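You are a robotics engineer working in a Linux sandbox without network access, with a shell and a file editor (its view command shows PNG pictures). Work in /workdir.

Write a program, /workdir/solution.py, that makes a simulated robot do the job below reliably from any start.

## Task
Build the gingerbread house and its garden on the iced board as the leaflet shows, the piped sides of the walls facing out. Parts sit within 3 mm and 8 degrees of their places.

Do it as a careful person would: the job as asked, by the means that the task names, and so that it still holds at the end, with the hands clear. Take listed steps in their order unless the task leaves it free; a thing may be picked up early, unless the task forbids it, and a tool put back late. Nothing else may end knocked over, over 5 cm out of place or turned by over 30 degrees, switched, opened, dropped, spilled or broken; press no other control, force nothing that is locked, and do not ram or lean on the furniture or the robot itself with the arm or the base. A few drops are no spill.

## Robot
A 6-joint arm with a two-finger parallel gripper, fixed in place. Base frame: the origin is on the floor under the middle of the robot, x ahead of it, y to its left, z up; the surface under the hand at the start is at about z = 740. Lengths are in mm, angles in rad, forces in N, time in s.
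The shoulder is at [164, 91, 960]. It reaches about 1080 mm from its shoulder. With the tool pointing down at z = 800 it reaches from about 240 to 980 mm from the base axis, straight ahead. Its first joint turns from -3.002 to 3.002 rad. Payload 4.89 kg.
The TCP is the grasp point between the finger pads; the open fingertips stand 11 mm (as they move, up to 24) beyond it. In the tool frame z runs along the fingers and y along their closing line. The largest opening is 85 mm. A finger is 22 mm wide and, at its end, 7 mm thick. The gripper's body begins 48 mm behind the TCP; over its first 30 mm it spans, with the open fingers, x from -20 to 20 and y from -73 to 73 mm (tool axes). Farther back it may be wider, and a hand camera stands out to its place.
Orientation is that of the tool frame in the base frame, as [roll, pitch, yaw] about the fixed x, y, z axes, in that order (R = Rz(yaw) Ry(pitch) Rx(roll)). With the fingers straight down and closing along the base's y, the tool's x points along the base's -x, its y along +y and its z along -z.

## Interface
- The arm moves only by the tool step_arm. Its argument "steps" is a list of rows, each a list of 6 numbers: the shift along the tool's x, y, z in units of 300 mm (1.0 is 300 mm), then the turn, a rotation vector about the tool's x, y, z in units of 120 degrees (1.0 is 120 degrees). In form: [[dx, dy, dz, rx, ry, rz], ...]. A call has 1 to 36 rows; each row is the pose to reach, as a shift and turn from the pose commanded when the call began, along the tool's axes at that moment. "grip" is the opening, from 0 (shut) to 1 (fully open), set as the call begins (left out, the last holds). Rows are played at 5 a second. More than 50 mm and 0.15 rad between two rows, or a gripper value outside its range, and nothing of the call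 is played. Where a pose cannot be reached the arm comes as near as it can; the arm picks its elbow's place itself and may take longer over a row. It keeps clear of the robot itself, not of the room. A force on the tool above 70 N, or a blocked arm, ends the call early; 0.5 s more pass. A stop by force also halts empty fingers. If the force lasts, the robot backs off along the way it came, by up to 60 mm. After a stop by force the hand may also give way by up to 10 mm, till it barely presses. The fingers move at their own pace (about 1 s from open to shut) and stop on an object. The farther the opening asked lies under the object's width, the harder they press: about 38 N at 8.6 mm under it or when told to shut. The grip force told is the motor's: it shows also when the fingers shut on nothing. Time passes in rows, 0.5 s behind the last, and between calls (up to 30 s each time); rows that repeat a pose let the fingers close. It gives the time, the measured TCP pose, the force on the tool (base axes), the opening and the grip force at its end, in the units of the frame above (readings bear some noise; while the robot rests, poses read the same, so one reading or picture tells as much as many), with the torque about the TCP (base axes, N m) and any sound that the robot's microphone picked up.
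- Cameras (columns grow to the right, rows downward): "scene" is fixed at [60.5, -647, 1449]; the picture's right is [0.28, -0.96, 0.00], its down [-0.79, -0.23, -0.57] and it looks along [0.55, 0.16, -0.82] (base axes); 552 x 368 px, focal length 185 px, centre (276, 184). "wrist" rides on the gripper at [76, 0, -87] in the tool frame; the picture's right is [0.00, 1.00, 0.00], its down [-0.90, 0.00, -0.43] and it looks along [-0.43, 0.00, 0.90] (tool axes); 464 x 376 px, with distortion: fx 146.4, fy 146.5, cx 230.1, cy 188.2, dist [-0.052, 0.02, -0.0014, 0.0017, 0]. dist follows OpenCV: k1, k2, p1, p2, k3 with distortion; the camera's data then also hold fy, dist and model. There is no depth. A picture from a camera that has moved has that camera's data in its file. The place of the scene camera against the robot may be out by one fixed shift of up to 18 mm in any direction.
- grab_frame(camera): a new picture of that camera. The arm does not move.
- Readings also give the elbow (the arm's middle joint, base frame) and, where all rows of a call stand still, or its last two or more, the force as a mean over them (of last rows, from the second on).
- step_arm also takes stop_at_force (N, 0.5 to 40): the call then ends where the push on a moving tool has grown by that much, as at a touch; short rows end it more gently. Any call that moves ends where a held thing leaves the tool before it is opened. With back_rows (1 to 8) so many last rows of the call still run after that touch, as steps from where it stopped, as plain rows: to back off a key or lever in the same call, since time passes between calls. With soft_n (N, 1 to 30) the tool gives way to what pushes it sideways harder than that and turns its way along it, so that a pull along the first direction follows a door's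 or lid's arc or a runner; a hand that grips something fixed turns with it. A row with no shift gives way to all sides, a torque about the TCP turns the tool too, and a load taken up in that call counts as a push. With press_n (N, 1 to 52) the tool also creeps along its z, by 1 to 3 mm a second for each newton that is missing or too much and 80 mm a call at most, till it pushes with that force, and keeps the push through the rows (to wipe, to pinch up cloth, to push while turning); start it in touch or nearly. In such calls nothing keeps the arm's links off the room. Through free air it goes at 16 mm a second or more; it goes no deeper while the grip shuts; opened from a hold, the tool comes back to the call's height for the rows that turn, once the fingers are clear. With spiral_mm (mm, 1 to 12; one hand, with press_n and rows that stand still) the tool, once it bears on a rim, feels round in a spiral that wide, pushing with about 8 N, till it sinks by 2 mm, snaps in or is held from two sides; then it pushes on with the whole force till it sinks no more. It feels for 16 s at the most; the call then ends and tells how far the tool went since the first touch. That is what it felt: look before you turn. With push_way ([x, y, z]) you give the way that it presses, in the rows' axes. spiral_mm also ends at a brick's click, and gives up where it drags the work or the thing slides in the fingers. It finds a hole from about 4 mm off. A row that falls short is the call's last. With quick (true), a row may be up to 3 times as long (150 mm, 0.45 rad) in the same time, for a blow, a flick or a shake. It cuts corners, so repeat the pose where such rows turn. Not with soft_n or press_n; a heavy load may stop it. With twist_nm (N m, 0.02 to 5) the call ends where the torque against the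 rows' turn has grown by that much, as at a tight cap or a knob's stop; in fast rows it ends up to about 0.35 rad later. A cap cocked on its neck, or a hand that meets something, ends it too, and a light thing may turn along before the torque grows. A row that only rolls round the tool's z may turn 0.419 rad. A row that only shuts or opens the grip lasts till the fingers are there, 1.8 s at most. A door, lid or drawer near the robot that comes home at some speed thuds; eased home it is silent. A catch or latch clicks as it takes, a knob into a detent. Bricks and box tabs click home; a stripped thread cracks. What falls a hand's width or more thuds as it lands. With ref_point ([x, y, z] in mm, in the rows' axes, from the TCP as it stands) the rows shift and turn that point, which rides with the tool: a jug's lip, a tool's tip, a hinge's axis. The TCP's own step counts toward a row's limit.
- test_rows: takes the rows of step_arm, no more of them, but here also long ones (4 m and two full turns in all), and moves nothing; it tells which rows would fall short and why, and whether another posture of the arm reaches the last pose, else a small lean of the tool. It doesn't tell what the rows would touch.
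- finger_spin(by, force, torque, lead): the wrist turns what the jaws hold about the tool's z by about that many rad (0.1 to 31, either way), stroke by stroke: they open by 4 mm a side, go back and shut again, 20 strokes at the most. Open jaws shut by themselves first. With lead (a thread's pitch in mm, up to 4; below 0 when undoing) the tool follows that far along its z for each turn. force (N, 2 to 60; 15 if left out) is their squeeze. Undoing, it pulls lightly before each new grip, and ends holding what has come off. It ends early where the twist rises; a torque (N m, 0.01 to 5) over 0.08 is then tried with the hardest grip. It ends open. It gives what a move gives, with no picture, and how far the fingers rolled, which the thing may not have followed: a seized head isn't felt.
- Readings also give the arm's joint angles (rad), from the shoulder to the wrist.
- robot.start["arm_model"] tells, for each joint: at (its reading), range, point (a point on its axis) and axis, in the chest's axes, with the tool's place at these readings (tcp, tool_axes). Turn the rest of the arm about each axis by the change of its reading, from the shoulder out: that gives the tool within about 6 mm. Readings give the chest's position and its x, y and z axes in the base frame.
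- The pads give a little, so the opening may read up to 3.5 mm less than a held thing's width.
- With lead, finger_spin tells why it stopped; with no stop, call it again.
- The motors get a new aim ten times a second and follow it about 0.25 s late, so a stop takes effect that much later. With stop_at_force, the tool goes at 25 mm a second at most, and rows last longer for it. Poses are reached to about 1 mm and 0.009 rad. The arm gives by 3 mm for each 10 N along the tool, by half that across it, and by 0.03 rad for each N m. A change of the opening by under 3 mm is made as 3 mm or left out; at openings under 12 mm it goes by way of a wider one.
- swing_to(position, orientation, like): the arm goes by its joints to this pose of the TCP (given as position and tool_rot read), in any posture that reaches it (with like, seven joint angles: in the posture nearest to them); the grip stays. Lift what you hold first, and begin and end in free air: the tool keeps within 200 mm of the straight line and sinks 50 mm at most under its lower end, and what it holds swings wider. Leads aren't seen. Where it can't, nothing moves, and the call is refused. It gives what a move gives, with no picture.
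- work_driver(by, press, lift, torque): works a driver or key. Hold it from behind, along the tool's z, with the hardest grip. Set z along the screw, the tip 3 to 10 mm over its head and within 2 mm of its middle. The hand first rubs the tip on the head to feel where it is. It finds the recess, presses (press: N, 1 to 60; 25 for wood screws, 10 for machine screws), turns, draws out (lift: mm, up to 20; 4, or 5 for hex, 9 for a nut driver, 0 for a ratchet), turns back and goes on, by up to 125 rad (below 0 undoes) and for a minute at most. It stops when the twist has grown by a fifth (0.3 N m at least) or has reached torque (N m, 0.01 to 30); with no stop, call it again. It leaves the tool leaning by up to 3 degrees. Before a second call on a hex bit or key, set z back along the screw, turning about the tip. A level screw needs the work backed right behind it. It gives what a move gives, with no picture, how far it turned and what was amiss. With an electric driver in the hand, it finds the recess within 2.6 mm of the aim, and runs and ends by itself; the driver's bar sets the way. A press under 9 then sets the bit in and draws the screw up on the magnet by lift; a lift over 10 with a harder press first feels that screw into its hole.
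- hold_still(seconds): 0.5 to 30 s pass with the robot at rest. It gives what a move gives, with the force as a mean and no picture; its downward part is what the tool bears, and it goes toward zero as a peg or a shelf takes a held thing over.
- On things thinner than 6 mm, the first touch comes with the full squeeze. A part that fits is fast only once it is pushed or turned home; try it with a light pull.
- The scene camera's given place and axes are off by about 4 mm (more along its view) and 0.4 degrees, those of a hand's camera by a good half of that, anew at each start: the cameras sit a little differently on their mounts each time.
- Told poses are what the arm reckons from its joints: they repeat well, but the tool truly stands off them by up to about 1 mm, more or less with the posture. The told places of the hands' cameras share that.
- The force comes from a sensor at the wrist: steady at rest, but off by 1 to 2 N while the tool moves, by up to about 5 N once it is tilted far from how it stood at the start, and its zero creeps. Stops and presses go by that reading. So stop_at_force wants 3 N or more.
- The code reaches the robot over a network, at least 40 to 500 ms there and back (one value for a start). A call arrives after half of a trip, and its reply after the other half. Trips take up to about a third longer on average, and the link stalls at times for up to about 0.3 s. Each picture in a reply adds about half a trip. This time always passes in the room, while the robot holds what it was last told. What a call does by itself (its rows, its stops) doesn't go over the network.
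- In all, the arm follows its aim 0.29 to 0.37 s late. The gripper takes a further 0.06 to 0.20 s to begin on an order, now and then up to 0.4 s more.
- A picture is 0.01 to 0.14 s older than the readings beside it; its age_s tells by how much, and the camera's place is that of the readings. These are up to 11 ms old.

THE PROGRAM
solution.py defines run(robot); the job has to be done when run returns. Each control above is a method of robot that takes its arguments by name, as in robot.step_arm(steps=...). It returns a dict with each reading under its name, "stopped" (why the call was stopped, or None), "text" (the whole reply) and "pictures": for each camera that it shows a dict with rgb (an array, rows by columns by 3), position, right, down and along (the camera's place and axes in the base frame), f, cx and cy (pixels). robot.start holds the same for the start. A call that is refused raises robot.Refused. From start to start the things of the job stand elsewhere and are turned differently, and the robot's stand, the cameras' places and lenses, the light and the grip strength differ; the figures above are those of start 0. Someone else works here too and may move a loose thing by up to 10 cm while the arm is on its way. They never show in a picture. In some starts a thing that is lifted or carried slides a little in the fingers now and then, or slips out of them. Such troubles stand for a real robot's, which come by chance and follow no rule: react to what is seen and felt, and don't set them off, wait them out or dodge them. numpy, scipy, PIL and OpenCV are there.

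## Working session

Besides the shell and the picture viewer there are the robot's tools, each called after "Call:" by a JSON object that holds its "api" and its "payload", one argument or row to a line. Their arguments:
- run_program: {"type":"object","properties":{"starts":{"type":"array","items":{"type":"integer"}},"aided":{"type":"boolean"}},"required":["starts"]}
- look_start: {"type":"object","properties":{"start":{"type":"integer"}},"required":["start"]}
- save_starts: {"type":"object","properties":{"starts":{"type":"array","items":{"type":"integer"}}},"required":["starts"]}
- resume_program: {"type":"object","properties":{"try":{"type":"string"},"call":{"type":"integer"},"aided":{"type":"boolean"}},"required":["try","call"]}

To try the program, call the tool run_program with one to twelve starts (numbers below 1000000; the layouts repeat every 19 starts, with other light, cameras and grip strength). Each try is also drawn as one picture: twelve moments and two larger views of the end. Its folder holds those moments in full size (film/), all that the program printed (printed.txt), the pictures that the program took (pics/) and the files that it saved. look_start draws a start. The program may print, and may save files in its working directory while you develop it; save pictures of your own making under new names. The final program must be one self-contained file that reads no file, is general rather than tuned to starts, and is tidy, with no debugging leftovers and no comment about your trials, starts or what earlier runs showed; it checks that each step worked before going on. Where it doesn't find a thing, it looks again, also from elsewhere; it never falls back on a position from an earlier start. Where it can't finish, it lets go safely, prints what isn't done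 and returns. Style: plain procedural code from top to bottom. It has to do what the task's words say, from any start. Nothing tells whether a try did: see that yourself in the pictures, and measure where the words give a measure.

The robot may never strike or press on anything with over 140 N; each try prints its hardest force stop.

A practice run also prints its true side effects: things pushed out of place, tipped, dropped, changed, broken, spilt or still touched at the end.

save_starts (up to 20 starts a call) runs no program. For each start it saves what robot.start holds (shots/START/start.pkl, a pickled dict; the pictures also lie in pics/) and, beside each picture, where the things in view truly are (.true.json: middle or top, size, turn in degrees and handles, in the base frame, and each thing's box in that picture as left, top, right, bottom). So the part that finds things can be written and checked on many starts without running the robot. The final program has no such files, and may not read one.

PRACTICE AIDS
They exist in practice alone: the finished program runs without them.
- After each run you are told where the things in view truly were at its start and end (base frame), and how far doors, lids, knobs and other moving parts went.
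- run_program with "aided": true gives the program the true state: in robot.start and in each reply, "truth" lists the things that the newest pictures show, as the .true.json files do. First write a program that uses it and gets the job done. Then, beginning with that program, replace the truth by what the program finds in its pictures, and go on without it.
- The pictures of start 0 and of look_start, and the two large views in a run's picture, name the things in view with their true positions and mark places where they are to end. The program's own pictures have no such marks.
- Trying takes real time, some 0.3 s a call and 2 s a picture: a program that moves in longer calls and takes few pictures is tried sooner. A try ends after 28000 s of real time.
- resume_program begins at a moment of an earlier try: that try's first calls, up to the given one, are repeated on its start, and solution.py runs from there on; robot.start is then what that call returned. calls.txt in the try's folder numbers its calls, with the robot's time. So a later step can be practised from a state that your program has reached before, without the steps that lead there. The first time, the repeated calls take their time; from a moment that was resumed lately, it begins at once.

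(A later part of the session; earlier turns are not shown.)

```bash
cd /workdir && cat dev/src/c_arm.py dev/src/g_run.py
```

```text
# ---------------------------------------------------------------- the arm

SHOULDER = np.array([60.0, 0.0, 960.0])
CAMERA_ON_HAND = np.array([76.0, 0.0, -87.0])
LONGEST_SLIDE = 30.0
BALL = np.array([heading(turn * DEG) * np.cos(rise * DEG) + Z * np.sin(rise * DEG)
                 for rise in (-80, -55, -28, 0) for turn in range(0, 360, 30)])

# The last readings, the commanded pose (aim), the held part and its pose in the tool's frame (grip).
ARM = {'held': None}


class Failed(Exception):
    """A step could not be done."""


class Dropped(Exception):
    """The held part has left the fingers."""


def wrist(position, z):
    """The axes of the fifth and the fourth joint, how far the arm is stretched, and the wrist's radius."""
    centre = position - 242 * z - SHOULDER
    radius = np.hypot(centre[0], centre[1])
    side = heading(np.arctan2(centre[1], centre[0]) - np.arcsin(134 / max(radius, 135)) + np.pi / 2)
    out = unit(np.cross(z, side))
    return out, side, np.linalg.norm(centre - 134 * side - 100 * out), radius


def roll_of(pose):
    """The last joint's angle, whose range ends near 0 and a full turn less a little."""
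    out = wrist(pose[:3, 3], pose[:3, 2])[0]
    return np.arctan2(np.cross(out, pose[:3, 2]) @ pose[:3, 0], out @ pose[:3, 0]) % (2 * np.pi)


def reachable(pose):
    """Tells whether the arm gets to a pose, within its joints' ranges and without meeting the robot's body."""
    _, side, stretch, radius = wrist(pose[:3, 3], pose[:3, 2])
    return (stretch < 805 and radius > 260 and np.arctan2(side[1], side[0]) > -16 * DEG
            and abs(roll_of(pose) - np.pi) < 166 * DEG and pose[2, 2] < -0.4)


def bearing(point):
    return np.arctan2(point[1] - SHOULDER[1], point[0] - SHOULDER[0])


def between(start, end, step, count=None):
    """Rows from one pose to another: the TCP goes straight, and the last joint stays within its range."""
    rolls = roll_of(start), roll_of(end)

    def part_way(share):
        position = start[:3, 3] + (end[:3, 3] - start[:3, 3]) * share
        z = unit(start[:3, 2] + (end[:3, 2] - start[:3, 2]) * share)
        out, roll = wrist(position, z)[0], rolls[0] + (rolls[1] - rolls[0]) * share
        return pointing(position, z, np.cos(roll) * out + np.sin(roll) * np.cross(out, z))

    if not count:
        marks = [part_way(share) for share in np.linspace(0, 1, 9)]
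        turn = 8 * max(np.linalg.norm(difference(a, b)[3:]) for a, b in zip(marks, marks[1:]))
        count = max(1, int(np.ceil(max(np.linalg.norm(end[:3, 3] - start[:3, 3]) / step, turn / 0.138))))
    return [part_way((k + 1) / count) for k in range(count)]


def take_reading(reply):
    ARM['pose'] = frame(reply['position'], Rotation.from_euler('xyz', reply['tool_rot']).as_matrix())
    ARM['opening'], ARM['squeeze'], ARM['stopped'] = reply['opening'], reply['finger_force'], reply.get('stopped') or ''


def reset_aim():
    ARM['aim'], ARM['doubt'] = ARM['pose'], np.diag([0.3, 0.3, 0.3, 0.002, 0.002, 0.002]) ** 2


def track_aim(aim, free):
    """Keeps the estimate of the commanded pose, from which all rows count, true to the readings in free air."""
    step = inv(ARM['aim']) @ aim
    back = step[:3, :3].T
    lever = np.block([[back, -back @ np.cross(np.eye(3), step[:3, 3])], [np.zeros((3, 3)), back]])
    doubt = lever @ ARM['doubt'] @ lever.T + np.diag([0.04, 0.04, 0.04, 1e-4, 1e-4, 1e-4]) ** 2
    if free:
        gain = doubt @ inv(doubt + np.diag([0.5, 0.5, 0.5, 0.004, 0.004, 0.004]) ** 2)
        aim, doubt = aim @ nudges(gain @ difference(aim, ARM['pose']))[0], doubt - gain @ doubt
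    ARM['aim'], ARM['doubt'] = aim, doubt


def check_hold():
    if ARM['held'] and (ARM['opening'] < 1.5 or ARM['squeeze'] < 1.2):
        raise Dropped


def play(robot, poses, free=False, **options):
    """Plays poses as rows. Tells whether all were played."""
    for first in range(0, len(poses), 36):
        batch = poses[first:first + 36]
        rows = [(difference(ARM['aim'], pose) / ([300] * 3 + [120 * DEG] * 3)).tolist() for pose in batch]
        take_reading(robot.step_arm(steps=rows, **options))
        miss, way = difference(batch[-1], ARM['pose']), difference(ARM['aim'], batch[-1])
        reached = not ARM['stopped'] and np.linalg.norm(miss[:3]) < (4 if free else 12) and np.linalg.norm(miss[3:]) < 0.08
        if reached:
            track_aim(batch[-1], free and first + 36 >= len(poses))
        elif "row's line" in ARM['stopped']:
            share = difference(ARM['aim'], ARM['pose'])[:3] @ way[:3] / (way[:3] @ way[:3])
            track_aim(ARM['aim'] @ nudges(way * share)[0], False)
            ARM['doubt'] += np.diag([0.2, 0.2, 0.2, 0, 0, 0]) ** 2
        else:
            reset_aim()
        check_hold()
        if 'left the tool' in ARM['stopped']:
            # The fingers are not holding any less than they should, so the way goes on from the nearest row.
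            row = first + np.argmin([separation(ARM['pose'], pose) for pose in batch])
            return play(robot, poses[row:], free, **options)
        if not reached:
            return False
    return True


def move(robot, *targets, step=45.0, rest=1, free=False, **options):
    poses = []
    for target in targets:
        poses += between(poses[-1] if poses else ARM['aim'], target, step)
    return play(robot, poses + poses[-1:] * rest, free, **options)


def set_fingers(robot, opening):
    play(robot, [ARM['aim']] * 3, grip=min(opening / 85, 1))


def tip_length(opening):
    """How far the fingertips stand beyond the TCP."""
    return 24.5 - 57.15 * (1 - np.sqrt(1 - (opening / 114.3 - 0.1) ** 2))


@lru_cache(maxsize=None)
def hand_points(opening):
    """Points on the skin of the fingers, the gripper and its camera, in the tool's frame."""
    half, tip = opening / 2, tip_length(opening)
    sections = [(tip - back, 11, half, half + 7 + back * 0.12) for back in (0, 3, 6, 10, 14, 18, 23, 28, 33, 38)]
    sections += [(z, 20, 0, min(73, half + y))
                 for z, y in ((tip - 44, 24), (-28, 31), (-34, 36), (-41, 42), (-48, 48), (-55, 55), (-62, 62), (-70, 64), (-78, 66))]
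    points = [(x, side * y, z) for z, width, near, far in sections for side in (-1, 1)
              for x in np.linspace(-width, width, 5) for y in np.linspace(near, far, 3 + int(far - near) // 10)]
    points += [heading(a) * r + Z * z for z, r in ((-80, 40), (-100, 42), (-125, 42), (-150, 45), (-190, 50))
               for a in np.arange(18) * 20 * DEG]
    points += [CAMERA_ON_HAND + (x, y, z) for x in (-30, -18, -5, 6, 18) for y in (-22, -11, 0, 11, 22) for z in (-30, 8)]
    return np.array(points)


def wrist_points(tool):
    """Points on the underside of the wrist's joints, with the tool at this pose."""
    out, side = wrist(tool[:3, 3], tool[:3, 2])[:2]
    centre = tool[:3, 3] - 242 * tool[:3, 2]
    joints = [centre + a * out + b * side for a, b in ((20, 0), (-40, 0), (-100, 15), (-100, -65), (-100, -145))]
    return np.vstack([joint + 48 * BALL for joint in joints])


def distance_from(bodies, points):
    """The least distance of these points from the bodies, negative inside, 25 at the most."""
    least = 25.0
    for body in bodies:
        near = ((points > body['vertices'].min(0) - least) & (points < body['vertices'].max(0) + least)).all(1)
        if near.any():
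            least = min(least, body['distance'](points[near]).min())
        if least < 0:
            break
    return least


def clearance(points, *ignored):
    """The least distance of these points from the table and from all things."""
    least = (points[:, 2] - ground(points)).min()
    low, high = points.min(0) - 25, points.max(0) + 25
    for thing in WORLD:
        corners = corners_of(thing)
        if least > 0 and (corners.max(0) > low).all() and (corners.min(0) < high).all() and all(thing is not i for i in ignored):
            least = min(least, distance_from(SHAPES[thing['name']], carry(inv(thing['pose']), points)))
    return least


def map_cell(points):
    return np.clip(points[..., :2] / 4 + 350.5, 0, 699).astype(np.int32)


def skyline(ignored):
    """A map of how high things stand on the table, each widened by a margin."""
    heights = np.full((700, 700), TABLE + BOARD_TOP, np.float32)
    shapes = [corners_of(thing) for thing in WORLD if thing is not ignored]
    for corners in sorted(shapes, key=lambda corners: corners[:, 2].max()):
        cv2.fillConvexPoly(heights, cv2.convexHull(map_cell(corners)), max(corners[:, 2].max(), TABLE + BOARD_TOP))
    return cv2.dilate(heights, np.ones((7, 7), np.uint8)).T


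def height_over(heights, points):
    return (points[:, 2] - np.maximum(heights[tuple(map_cell(points).T)], ground(points))).min()


def overhead(pose, height):
    """The pose lifted to that height, drawn in toward the robot where the arm is too short for it."""
    pose = raised(pose, max(0, height - pose[2, 3]))
    while wrist(pose[:3, 3], pose[:3, 2])[2] > 808:
        pose = at(*unit((SHOULDER - pose[:3, 3]) * (1, 1, 0)) * 4) @ pose
    return pose


def route(start, end, opening):
    """Rows that go up, across and down again, as high as the hand and what it holds need to pass over everything."""
    points = [hand_points(round(ARM['opening'])), hand_points(round(opening))]
    if ARM['held']:
        points += [carry(ARM['grip'], SKINS[ARM['held']['name']]) + Z * slid for slid in (0, LONGEST_SLIDE)]
    points, heights = np.vstack(points), skyline(ARM['held'])
    rows = [start] + between(start, end, 40)
    fine = [start] + [pose for a, b in zip(rows, rows[1:]) for pose in between(a, b, 0, 4)]
    needs = [pose[2, 3] + 12 - height_over(heights, np.vstack([carry(pose, points), wrist_points(pose)])) for pose in fine]
    levels = np.array([max(*needs[max(0, 4 * k - 4):4 * k + 5], pose[2, 3]) for k, pose in enumerate(rows)])
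    levels = np.minimum(np.maximum.accumulate(levels), np.maximum.accumulate(levels[::-1])[::-1])
    stops = [overhead(pose, level) for pose, level in zip(rows, levels)]
    poses = [start]
    for k, stop in enumerate(stops + [end]):
        if separation(poses[-1], stop) > 0.5:
            poses += between(poses[-1], stop, 48) + [stop] * (k == 0 or k == len(stops) - 1)
    return poses[1:]


def travel(robot, target, opening=None):
    """Goes to a pose in free air, over everything on the way. Tells whether it got there."""
    options = {} if opening is None else {'grip': opening / 85}
    for _ in range(2):
        poses = route(ARM['aim'], target, opening or ARM['opening'])
        while poses and np.allclose(poses[-1], target, atol=1e-6):
            poses.pop()
        if play(robot, poses + [target] * 3, True, **options):
            return True
        move(robot, overhead(ARM['aim'], ARM['aim'][2, 3] + 30))
    return False


def snap(robot):
    return make_view(robot.grab_frame(camera='wrist')['pictures']['wrist'])


def viewpoint(eye, azimuth):
    """A pose that has the camera at eye, looking down, on that side of the tool or as near to it as can be reached."""
    outward = unit((eye - SHOULDER) * (1, 1, 0))
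    inward = unit((SHOULDER + 550 * heading(max(bearing(eye), -60 * DEG)) - eye) * (1, 1, 0))
    for pull in range(0, 500, 30):
        for lean in (0, 0.2):
            for change in (0, 180, 25, -25, 155, -155, 55, -55, 90, -90):
                pose = pointing((0, 0, 0), outward * lean - Z, heading(azimuth + change * DEG))
                pose[:3, 3] = eye + inward * pull - pose[:3, :3] @ CAMERA_ON_HAND
                while reachable(pose):
                    if clearance(carry(pose, hand_points(round(ARM['opening'])))) > 12:
                        return pose
                    pose = raised(pose, 10)
    raise Failed('a place to look from is out of reach')


def look(robot, eye, azimuth):
    travel(robot, viewpoint(eye, azimuth))
    return snap(robot)


def look_twice(robot, spot, height, azimuth):
    """Two pictures from above a spot, one from either side of the line through it along the azimuth."""
    azimuth += np.pi * (heading(azimuth) @ ARM['aim'][:3, 0] < 0)
    eyes = [np.r_[spot[:2], height] + 55 * heading(azimuth + side * np.pi / 2) for side in (1, -1)]
    return [look(robot, eye, azimuth) for eye in sorted(eyes, key=lambda eye: np.linalg.norm(eye - ARM['aim'][:3, 3]))]


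# ---------------------------------------------------------------- the job

def roof_place(side):
    return at(29.9 * side, 50, 88.4) @ turned(Y, 40 * DEG * side) @ at(yaw=np.pi / 2)


# The leaflet's steps: the part, its place on the board, and the heights over that place at which
# it has to find into a slot.
LEAFLET = [
    ('wall', at(38, 50, 10, 90 * DEG), [10]),
    ('wall', at(-38, 50, 10, -90 * DEG), [10]),
    ('window gable', at(0, 90, 20, 180 * DEG), [56, 28]),
    ('doorway gable', at(0, 10, 20), [56, 28]),
    ('door', at(19, -14, 10, 90 * DEG), [10]),
    ('roof', roof_place(1), []),
    ('roof', roof_place(-1), []),
    ('ridge', at(0, 50, 92.5, 90 * DEG), [17.5, 7]),
    ('chimney', at(0, 50, 132), [15, 10, 5]),
    ('forked tree', at(110, 60, 10), [10]),
    ('forked tree', at(-110, 60, 10), [10]),
    ('pointed tree', at(110, 60, 20, 90 * DEG), [60, 30]),
    ('pointed tree', at(-110, 60, 20, 90 * DEG), [60, 30]),
    ('snowman', at(112, -30, 10), [10]),
    ('man', at(62, -45, 10), [10]),
    ('man', at(-75, -45, 10), [10]),
    ('lollipop', at(26, -100, 51), [10]),
    ('lollipop', at(-26, -100, 51), [10]),
    ('fence', at(95, -100, 10), [10]),
    ('fence', at(-95, -100, 10), [10]),
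]
# For the steps that build on others: those others.
RESTS_ON = {2: (0, 1), 3: (0, 1), 5: (2, 3), 6: (2, 3), 7: (5, 6), 8: (7,), 11: (9,), 12: (10,)}


def survey(robot):
    """Finds the board, the racks and the loose parts. Gives the board."""
    board, views = find_board(robot)
    for name in RACK_SLOTS:
        find_rack(robot, name, board, views)
    fence_off_leaflet()
    for name, count in (('roof', 2), ('lollipop', 2), ('chimney', 1)):
        find_loose(robot, name, count, views)
    return board


def is_at(thing, goal):
    distance, angle = pose_gap(thing['name'], thing['pose'], goal)
    return distance < 3 and angle < 8 * DEG


def build(robot, board, name, place, gates, spares):
    """Does one step of the leaflet with one of the spare parts. Gives that part once it is seen in its place, else None."""
    spot = carry(board['pose'], place[:3, 3])
    if spares:
        thing = locate(robot, min(spares, key=lambda spare: np.linalg.norm(spare['pose'][:3, 3] - spot)))
    else:
        thing = seek(robot, name, spot)
    misses = straightened = 0
    for _ in range(16):
        if thing is None or misses > 4:
            break
        goal = board['pose'] @ place
        fence_off_leaflet()
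        try:
            if is_at(thing, goal):
                thing['base'] = board
                if name != 'lollipop' or straightened == 2 or pose_gap(name, thing['pose'], goal)[1] < 2.5 * DEG:
                    return thing
                straighten(robot, thing, goal)
                straightened += 1
            else:
                plan, last = choose_plan(thing, goal, misses)
                if plan and transfer(robot, thing, plan, gates if last else gates_at(name, plan['goal'])):
                    thing['base'] = board if last else None
                else:
                    misses += 1 if plan else 3
            thing = locate(robot, thing)
        except Dropped:
            thing = seek_dropped(robot)
    return None


def disturbed(robot, board, done):
    """Looks over the board. Gives the steps whose parts do not seem to be in their places, and bear none that are."""
    views = [view for y in (-70, 50)
             for view in look_twice(robot, carry(board['pose'], (0, y, 0)), TABLE + 290, yaw_of(board['pose']) + np.pi / 2)]
    fit_base(board, views, 2)
    amiss = []
    for step in sorted(done, reverse=True):
        thing = done[step]
        if all(other in amiss for other in done if step in RESTS_ON.get(other, ())):
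            refine(thing, views, FREE * (1, 1, 1, 0.3, 0.3, 0.3))
            if coverage(thing, views) < 0.35 or not is_at(thing, board['pose'] @ LEAFLET[step][1]):
                amiss.append(step)
    return amiss


def build_all(robot, done):
    """Follows the leaflet, and goes through it again for what could not be done or has been disturbed."""
    board = survey(robot)
    for _ in range(3):
        for step, (name, place, gates) in enumerate(LEAFLET):
            if step not in done and all(other in done for other in RESTS_ON.get(step, ())):
                spares = [thing for thing in WORLD if thing['name'] == name and all(thing is not used for used in done.values())]
                thing = build(robot, board, name, place, gates, spares)
                if thing:
                    done[step] = thing
        for step in disturbed(robot, board, done):
            del done[step]
        if len(done) == len(LEAFLET):
            return


def stop_safely(robot):
    """Sets down what is held, and lifts the hand clear."""
    try:
        if ARM['held']:
            put_down_here(robot)
    except Dropped:
        pass
    if ARM['held']:
        let_go(robot, ARM['opening'])
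    move(robot, overhead(ARM['aim'], TABLE + 250))


def run(robot):
    WORLD.clear()
    take_reading(robot.start)
    reset_aim()
    done = {}
    try:
        build_all(robot, done)
    except (Failed, robot.Refused) as trouble:
        print('Stopped:', trouble)
    stop_safely(robot)
    left = [name for step, (name, _, _) in enumerate(LEAFLET) if step not in done]
    print('Not in place: ' + ', '.join(left) if left else 'The house and its garden are built.')
```

```bash
cd /workdir && cat dev/src/d_find.py
```

```text
# ---------------------------------------------------------------- finding the board and the racks

# How far a pose may be off: on the table, anywhere, and standing in a slot.
FLAT = np.array([1, 1, 1e-4, 1e-6, 1e-6, 0.01])
FREE = np.array([1, 1, 1, 0.05, 0.05, 0.05])
IN_SLOT = np.array([1.5, 0.6, 0.1, 0.04, 0.002, 0.01])


def flat_poses(centre, radius, step, yaws):
    span = np.arange(-radius, radius + 1, step)
    x, y, yaw = (a.ravel() for a in np.meshgrid(span, span, yaws))
    return nudges(np.c_[centre[0] + x, centre[1] + y, TABLE + 0 * x, 0 * x, 0 * x, yaw][np.hypot(x, y) <= radius])


def fit_base(base, views, doubt):
    """Fits the board by its slots, a rack also by its outline and what stands in it. Tells whether it is there."""
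    edges, before = SLOT_EDGES[base['name']], base['pose']
    if base['name'] != 'board':
        edges = np.vstack([edges, edges_with_riders(base)])
    if refine(base, views, FLAT * doubt, edges) > 0.25:
        return True
    put(base, before)
    return False


def search_base(base, views, centre, radius):
    """Looks for the board or a rack around a point. Tells whether it is there."""
    poses, before = flat_poses(centre, radius, 14, np.arange(45) * 8 * DEG), base['pose']
    for other in bases():
        if other is not base:
            poses = poses[np.linalg.norm(poses[:, :2, 3] - other['pose'][:2, 3], axis=1) > 230]
    edges = edges_with_riders(base)
    if base['name'] == 'board':
        edges = np.vstack([edges, SLOT_EDGES['board']])
    pose = search(edges, views, poses, FLAT * 7, 14)[0]
    turns = np.array([pose @ at(yaw=k * np.pi / 2) for k in range(4)])
    pose, score = max((search(edges, views, turn @ nudges(RANDOM.normal(size=(300, 6)) * FLAT * 4), FLAT * 3, 4, 8)
                       for turn in turns), key=lambda result: result[1])
    put(base, pose)
    if score > 0.12 and fit_base(base, views, 5):
        return True
    put(base, before)
    return False


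def look_over(robot, spot):
    """A wide view of the table around a spot, from high up on the robot's side."""
    return look(robot, np.r_[spot[:2], TABLE + 400] - 90 * heading(bearing(spot)), bearing(spot) + np.pi)


def find_board(robot):
    """Finds the board, and learns from it the camera's true mount and the colour of white."""
    board = new_thing('board', at())
    scene = make_view(robot.start['pictures']['scene'])
    guess = search(SHAPES['board'][0]['edges'], [scene], flat_poses(SHOULDER, 900, 30, np.arange(12) * 15 * DEG),
                   FLAT * 14, 25, 60)[0]
    ahead = bearing(ARM['pose'][:3, 3])
    for spot in [guess[:3, 3]] + [SHOULDER + 620 * heading(ahead + turn * DEG) for turn in (0, -35, 35, -70, 70)]:
        overview = look_over(robot, spot)
        if not search_base(board, [overview], spot, 260):
            continue
        icing = carry(board['pose'], RANDOM.uniform((-130, -100, BOARD_TOP), (130, 100, BOARD_TOP), (500, 3)))
        white = np.median(overview['rgb'][index(overview, project(overview, icing))], 0)
        EYE['white'], EYE['mount'] = white / white[0], np.eye(4)
        overview['maps'] = colour_maps(overview['rgb'])
        centre, views = board['pose'][:3, 3], []
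        for turn, height in ((140, 190), (80, 260), (20, 190), (290, 190), (230, 260), (185, 190)):
            azimuth = bearing(centre) + turn * DEG
            views.append(look(robot, centre + Z * height + 20 * heading(azimuth), azimuth))
        if refine(board, views, FLAT * 10, SLOT_EDGES['board'], (5, 4, 3, 2, 1.5, 1.5), calibrate=True) > 0.6:
            return board, [overview] + views
    raise Failed('the board was not found')


def find_rack(robot, name, board, views):
    """Finds a rack with the plates in it, and adds the pictures taken of it to the views."""
    rack = new_thing(name, at(z=TABLE))
    for part, (x, y) in RACK_SLOTS[name].items():
        new_thing(part, at(x, y, TABLE + RACK_TOP - SLOT_DEPTH), rack)
    centre = board['pose'][:3, 3]
    for turn in (None, -30, 30, 0):
        wide = views[0] if turn is None else look_over(robot, SHOULDER + 640 * heading(bearing(centre) + turn * DEG))
        if search_base(rack, [wide], centre, 520):
            near = [look(robot, carry(rack['pose'], (x, y, 260)), yaw_of(rack['pose'])) for x, y in ((110, -70), (-30, -20))]
            if fit_base(rack, near, 5):
                views += near
                return
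    raise Failed(f'the {name} was not found')


def fence_off_leaflet():
    """Closes the far side of the table to the hand: the leaflet may begin right behind the farthest thing."""
    first, second = (rack['pose'][:3, 3] for rack in racks())
    away = unit(np.cross(Z, second - first))
    ROOM['away'] = away * np.sign(away @ (first - SHOULDER))
    ROOM['leaflet'] = max((corners_of(thing) @ ROOM['away']).max() for thing in WORLD) + 35


# ---------------------------------------------------------------- finding the parts

def main_colour(name):
    """The colour by which a part is sighted: the snowman shows by its buttons."""
    return GREEN if name == 'snowman' else SHAPES[name][0]['colour']


def resting_attitudes(name):
    """The ways a part lies on a level top, apart from turns about the vertical."""
    if name in PLATES:
        return [turned(X, np.pi / 2), turned(X, -np.pi / 2)]
    if name == 'chimney':
        return [at()] + [turned(axis, np.pi / 2) for axis in (X, -X, Y, -Y)]
    return [at()] if name == 'roof' else [turned(X, 80.2 * DEG)]


def unexplained(view, thing):
    """The view with all known parts but this one masked out."""
    known = render(view, [other for other in WORLD if other is not thing and other['name'] not in SLOTS])[1] >= 0
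    return {**view, 'open': view['open'] & (cv2.dilate(known.astype(np.uint8), np.ones((5, 5), np.uint8)) == 0)}


def patches(view, name):
    """Patches that a part could account for, by colour and size: the middle's pixel and place of each."""
    sizes = np.sort(np.ptp(CORNERS[name], axis=0))
    level, least = (0.12, 4) if name == 'snowman' else (0.5, 0.06 * sizes[1] * sizes[2])
    mask = ((view['maps'][main_colour(name)] > level) & view['open']).astype(np.uint8)
    _, _, stats, middles = cv2.connectedComponentsWithStats(cv2.morphologyEx(mask, cv2.MORPH_CLOSE, np.ones((5, 5), np.uint8)))
    found = []
    for stat, middle in zip(stats[1:], middles[1:]):
        point = at_height(view, middle, TABLE + 22)
        area = stat[4] * (carry(inv(camera(view)), point)[2] / view['lens'][0, 0]) ** 2
        if least < area < 3 * sizes[1] * sizes[2] and np.linalg.norm(point - nearest_base(point)['pose'][:3, 3]) < 400:
            found.append((middle, point))
    return found


def likely_poses(name, view, pixel, count=16000):
    """Random poses that put a part at a pixel, most of them resting on what is under it."""
    resting = np.array(resting_attitudes(name))
    poses = nudges(np.c_[np.zeros((count, 5)), RANDOM.uniform(-np.pi, np.pi, count)]) @ resting[RANDOM.integers(len(resting), size=count)]
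    tumbled = RANDOM.random(count) < 0.65
    poses[tumbled, :3, :3] = Rotation.from_quat(RANDOM.normal(size=(tumbled.sum(), 4))).as_matrix()
    lift = -(poses[:, 2, :3] @ (CORNERS[name] - centroid(name)).T).min(1)
    lift += tumbled * (RANDOM.random(count) < 0.3) * RANDOM.uniform(-10, 90, count)
    eye, point = camera(view)[:3, 3], at_height(view, pixel, TABLE + 22)
    scatter = RANDOM.normal(size=(count, 3)) * (1, 1, 0) * RANDOM.uniform(2, 11, (count, 1))
    heights = support_heights(point + scatter) + lift
    middles = eye + (point - eye) * ((heights - eye[2]) / (point[2] - eye[2]))[:, None] + scatter
    poses[:, :3, 3] = middles - poses[:, :3, :3] @ centroid(name)
    return poses


def sightings(name, views, thing=None):
    """Poses at which a part of this kind seems to lie, the likeliest first; near the thing, if one is given."""
    views = [unexplained(view, thing) for view in views]
    edges = SHAPES[name][0]['edges'] if name == 'lollipop' else EDGES[name]
    seeds = sorted(((np.linalg.norm(point - camera(view)[:3, 3]), pixel, point, view)
                    for view in views for pixel, point in patches(view, name)), key=lambda seed: seed[0])
    tried, found = [], []
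    for _, pixel, point, view in seeds:
        far_off = thing and np.linalg.norm((point - middle_of(thing))[:2]) > 80
        if far_off or len(tried) > 11 or any(np.linalg.norm(point - other) < 12 for other in tried):
            continue
        tried.append(point)
        witnesses = [other for other in views if other is view or other['open'][index(other, project(other, point))]]
        witnesses = views if thing else sorted(witnesses, key=lambda other: np.linalg.norm(camera(other)[:3, 3] - point))[:4]
        pose, score = search(edges, witnesses, likely_poses(name, view, pixel), FREE * (2.5, 2.5, 2.5, 1.6, 1.6, 1.6), 5, 40,
                             at(*centroid(name)))
        found.append((pose, score * len(witnesses) / (len(witnesses) + 0.3)))
    poses = [pose for pose, score in sorted(found, key=lambda result: -result[1]) if score > 0.12]
    return [pose for k, pose in enumerate(poses) if all(np.linalg.norm(pose[:3, 3] - other[:3, 3]) > 12 for other in poses[:k])]


def levelled(thing):
    """The pose of a part that lies nearly flat on the table, a rack or the board, squared up; else None."""
    name, pose = thing['name'], thing['pose'].copy()
    up = max((attitude[2, :3] for attitude in resting_attitudes(name)), key=lambda up: up @ pose[2, :3])
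    if up @ pose[2, :3] < np.cos((4 if name in PLATES or name == 'roof' else 8) * DEG):
        return None
    middle = middle_of(thing)
    pose[:3, :3] = turned(np.cross(pose[:3, :3] @ up, Z), 1)[:3, :3] @ pose[:3, :3]
    pose[:3, 3] = middle - pose[:3, :3] @ centroid(name)
    gap = carry(pose, CORNERS[name])[:, 2].min() - support_heights([middle])[0]
    return raised(pose, -gap) if -3 < gap < (4 if name == 'lollipop' else 3) else None


def fit_lollipop(lollipop, views):
    """Fits the ball, then the stick: in a hole if there is one under it, else wherever it shows."""
    ball, stick = (body['edges'] for body in SHAPES['lollipop'])
    share = refine(lollipop, views, FREE * (4, 4, 4, 1e-4, 1e-4, 1e-4), ball)
    centre = lollipop['pose'][:3, 3]
    for foot in holes():
        if np.linalg.norm(centre - foot - 41 * Z) < 7:
            seated = np.linalg.norm(centre - foot) < 43
            lollipop['pose'] = pointing(foot + 41 * unit(centre - foot) if seated else centre, centre - foot, X)
            return share
    poses = np.array([at(*centre, yaw * DEG) @ turned(X, tilt * DEG) for yaw in range(0, 360, 5) for tilt in range(35, 175, 4)])
    tips = centre - 41 * poses[:, :3, 2]
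    lollipop['pose'] = search(stick, views, poses[tips[:, 2] > support_heights(tips) - 1.5], FREE * (0.1, 0.1, 0.1, 1, 1, 0), 2, 12)[0]
    share = min(share, refine(lollipop, views, FREE * (1, 1, 1, 1, 1, 1e-4)))
    centre, axis = lollipop['pose'][:3, 3], lollipop['pose'][:3, 2]
    lollipop['pose'] = pointing(centre, axis, np.cross(Z, axis))
    return share


def holes():
    """The floors of the holes for lollipops."""
    return [carry(base['pose'], (x, y, TOPS[base['name']] - SLOT_DEPTH))
            for base in bases() for x, y, width, depth in SLOTS[base['name']] if width == depth]


def fit_loose(thing, views):
    """Fits a part whose pose is roughly known. Gives how well it fits, from 0 to 1."""
    if thing['name'] == 'lollipop':
        share = fit_lollipop(thing, views)
    else:
        share = refine(thing, views, FREE * 4, reaches=(4, 3, 2, 1.5, 1.5))
    free, level = thing['pose'], levelled(thing)
    if level is not None:
        thing['pose'] = level
        level_share = refine(thing, views, FLAT * (2, 2, 1, 1, 1, 5), pivot=inv(level) @ at(*middle_of(thing)), reaches=(2, 1.5, 1.5))
        if level_share < (0.6 if thing['name'] == 'lollipop' else 0.88) * share:
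            thing['pose'] = free
        share = max(share, level_share)
    return share * coverage(thing, views)


def look_alikes(name, pose):
    """A pose and the other one in which the part looks much the same."""
    if name in PLATES:
        return [pose, pose @ at(z=CORNERS[name][:, 2].max()) @ turned(Y, np.pi)]
    return [pose, pose @ at(yaw=np.pi / 2)] if name == 'chimney' else [pose]


def close_views(robot, thing, azimuth):
    return look_twice(robot, middle_of(thing), max(corners_of(thing)[:, 2].max() + 130, TABLE + 175), azimuth)


def stand_in_slot(plate, views):
    """If a plate stands upright in a slot of a rack, it becomes one of that rack's plates."""
    rack = nearest_base(plate['pose'][:3, 3])
    pose = inv(rack['pose']) @ plate['pose']
    x, y, z = pose[:3, 3]
    for slot_x, slot_y, length, _ in SLOTS[rack['name']] if rack['name'] in RACK_SLOTS else []:
        if pose[2, 2] > 0.98 and abs(pose[0, 0]) > 0.997 and abs(x - slot_x) < length / 2 and np.hypot(y - slot_y, z - RACK_TOP + SLOT_DEPTH) < 3:
            plate['base'] = rack
            plate['pose'] = rack['pose'] @ at(x, slot_y, RACK_TOP - SLOT_DEPTH, np.pi * (pose[0, 0] < 0))
            refine(plate, views, IN_SLOT, pivot=at())


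def examine(robot, name, guess):
    """Takes a close look for a part near a guessed pose. Enters it into the world and gives it, if it is there."""
    thing, views = new_thing(name, guess), []
    for turn in (90, 0):
        views += close_views(robot, thing, yaw_of(nearest_base(guess[:3, 3])['pose']) + turn * DEG)
        results = []
        for start in [thing['pose']] + sightings(name, views, thing)[:2]:
            for thing['pose'] in look_alikes(name, start):
                results.append((fit_loose(thing, views), thing['pose']))
        score, thing['pose'] = max(results, key=lambda result: result[0])
        if name not in PLATES and score > 0.45 and (name == 'lollipop' or levelled(thing) is not None):
            return thing
    if score < 0.25:
        forget(thing)
        return None
    if name in PLATES:
        stand_in_slot(thing, views)
    return thing


def seek(robot, name, spot):
    """Looks for a part around a spot, then over each rack and the board. Gives it, or None."""
    yaw = yaw_of(nearest_base(spot)['pose'])
    elsewhere = sorted((carry(base['pose'], (0, y, 0)) for base in bases() for y in (-150, 50)),
                       key=lambda place: np.linalg.norm(place - spot))
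    for place, turn in [(spot, 90), (spot, 0)] + [(place, 90) for place in elsewhere]:
        views = look_twice(robot, place, TABLE + 290, yaw + turn * DEG)
        for guess in sightings(name, views)[:2]:
            thing = examine(robot, name, guess)
            if thing:
                return thing
    return None


def find_loose(robot, name, count, views):
    """Enters up to count loose parts of a kind into the world: sighted in the views and confirmed from close by."""
    found = []
    for guess in sightings(name, views)[:count + 2]:
        if len(found) < count and all(np.linalg.norm(guess[:3, 3] - other['pose'][:3, 3]) > 18 for other in found):
            found += filter(None, [examine(robot, name, guess)])
    for _ in range(count - len(found)):
        seek(robot, name, carry(racks()[0]['pose'], (0, -150, 0)))


def piping(plate, views, side):
    """The share of a standing plate's face, on that side along its y, that is not bare biscuit."""
    body = SHAPES[plate['name']][0]
    points = RANDOM.uniform((-60, 0, 14), (60, 0, 90), (3000, 3))
    points = carry(plate['pose'], points[body['distance'](points) < -2.9] + 3 * side * Y)
    bare = [1.0]
    for view in views:
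        if carry(inv(plate['pose']), camera(view)[:3, 3])[1] * side > 25:
            seen = carry(inv(camera(view)), points)
            places = index(view, pixels(view, seen))
            bare += list(view['maps'][BROWN][places][view['open'][places] & (render(view, WORLD)[0][places] > seen[:, 2] - 8)])
    return 1 - np.mean(bare)


def confirm(robot, thing):
    """Looks whether a part stands in its rack or on the board as believed, and corrects its pose."""
    name, base = thing['name'], thing['base']
    azimuth = yaw_of(thing['pose'] if name in PLATES else base['pose'] @ at(yaw=np.pi / 2))
    views = close_views(robot, thing, azimuth)
    if not fit_base(base, views, 2):
        search_base(base, [look_over(robot, base['pose'][:3, 3])], base['pose'][:3, 3], 140)
        views = close_views(robot, thing, azimuth)
        fit_base(base, views, 4)
    if name == 'lollipop':
        share = fit_lollipop(thing, views)
    elif base['name'] == 'board':
        share = refine(thing, views, FREE * (1.5, 1.5, 1.5, 0.6, 0.3, 0.4))
    else:
        share = refine(thing, views, IN_SLOT, pivot=at())
    if name in PIPED and in_rack(thing) and piping(thing, views, 1) > piping(thing, views, -1) + 0.03:
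        thing['pose'] = thing['pose'] @ at(yaw=np.pi)
    return share > 0.2 and coverage(thing, views) > 0.4


def locate(robot, thing):
    """Finds a part anew: where it is believed to be, or else wherever it is. Gives it, or None."""
    name, believed = thing['name'], thing['pose']
    if thing['base'] and confirm(robot, thing):
        return thing
    forget(thing)
    return examine(robot, name, believed) or seek(robot, name, believed[:3, 3])
```

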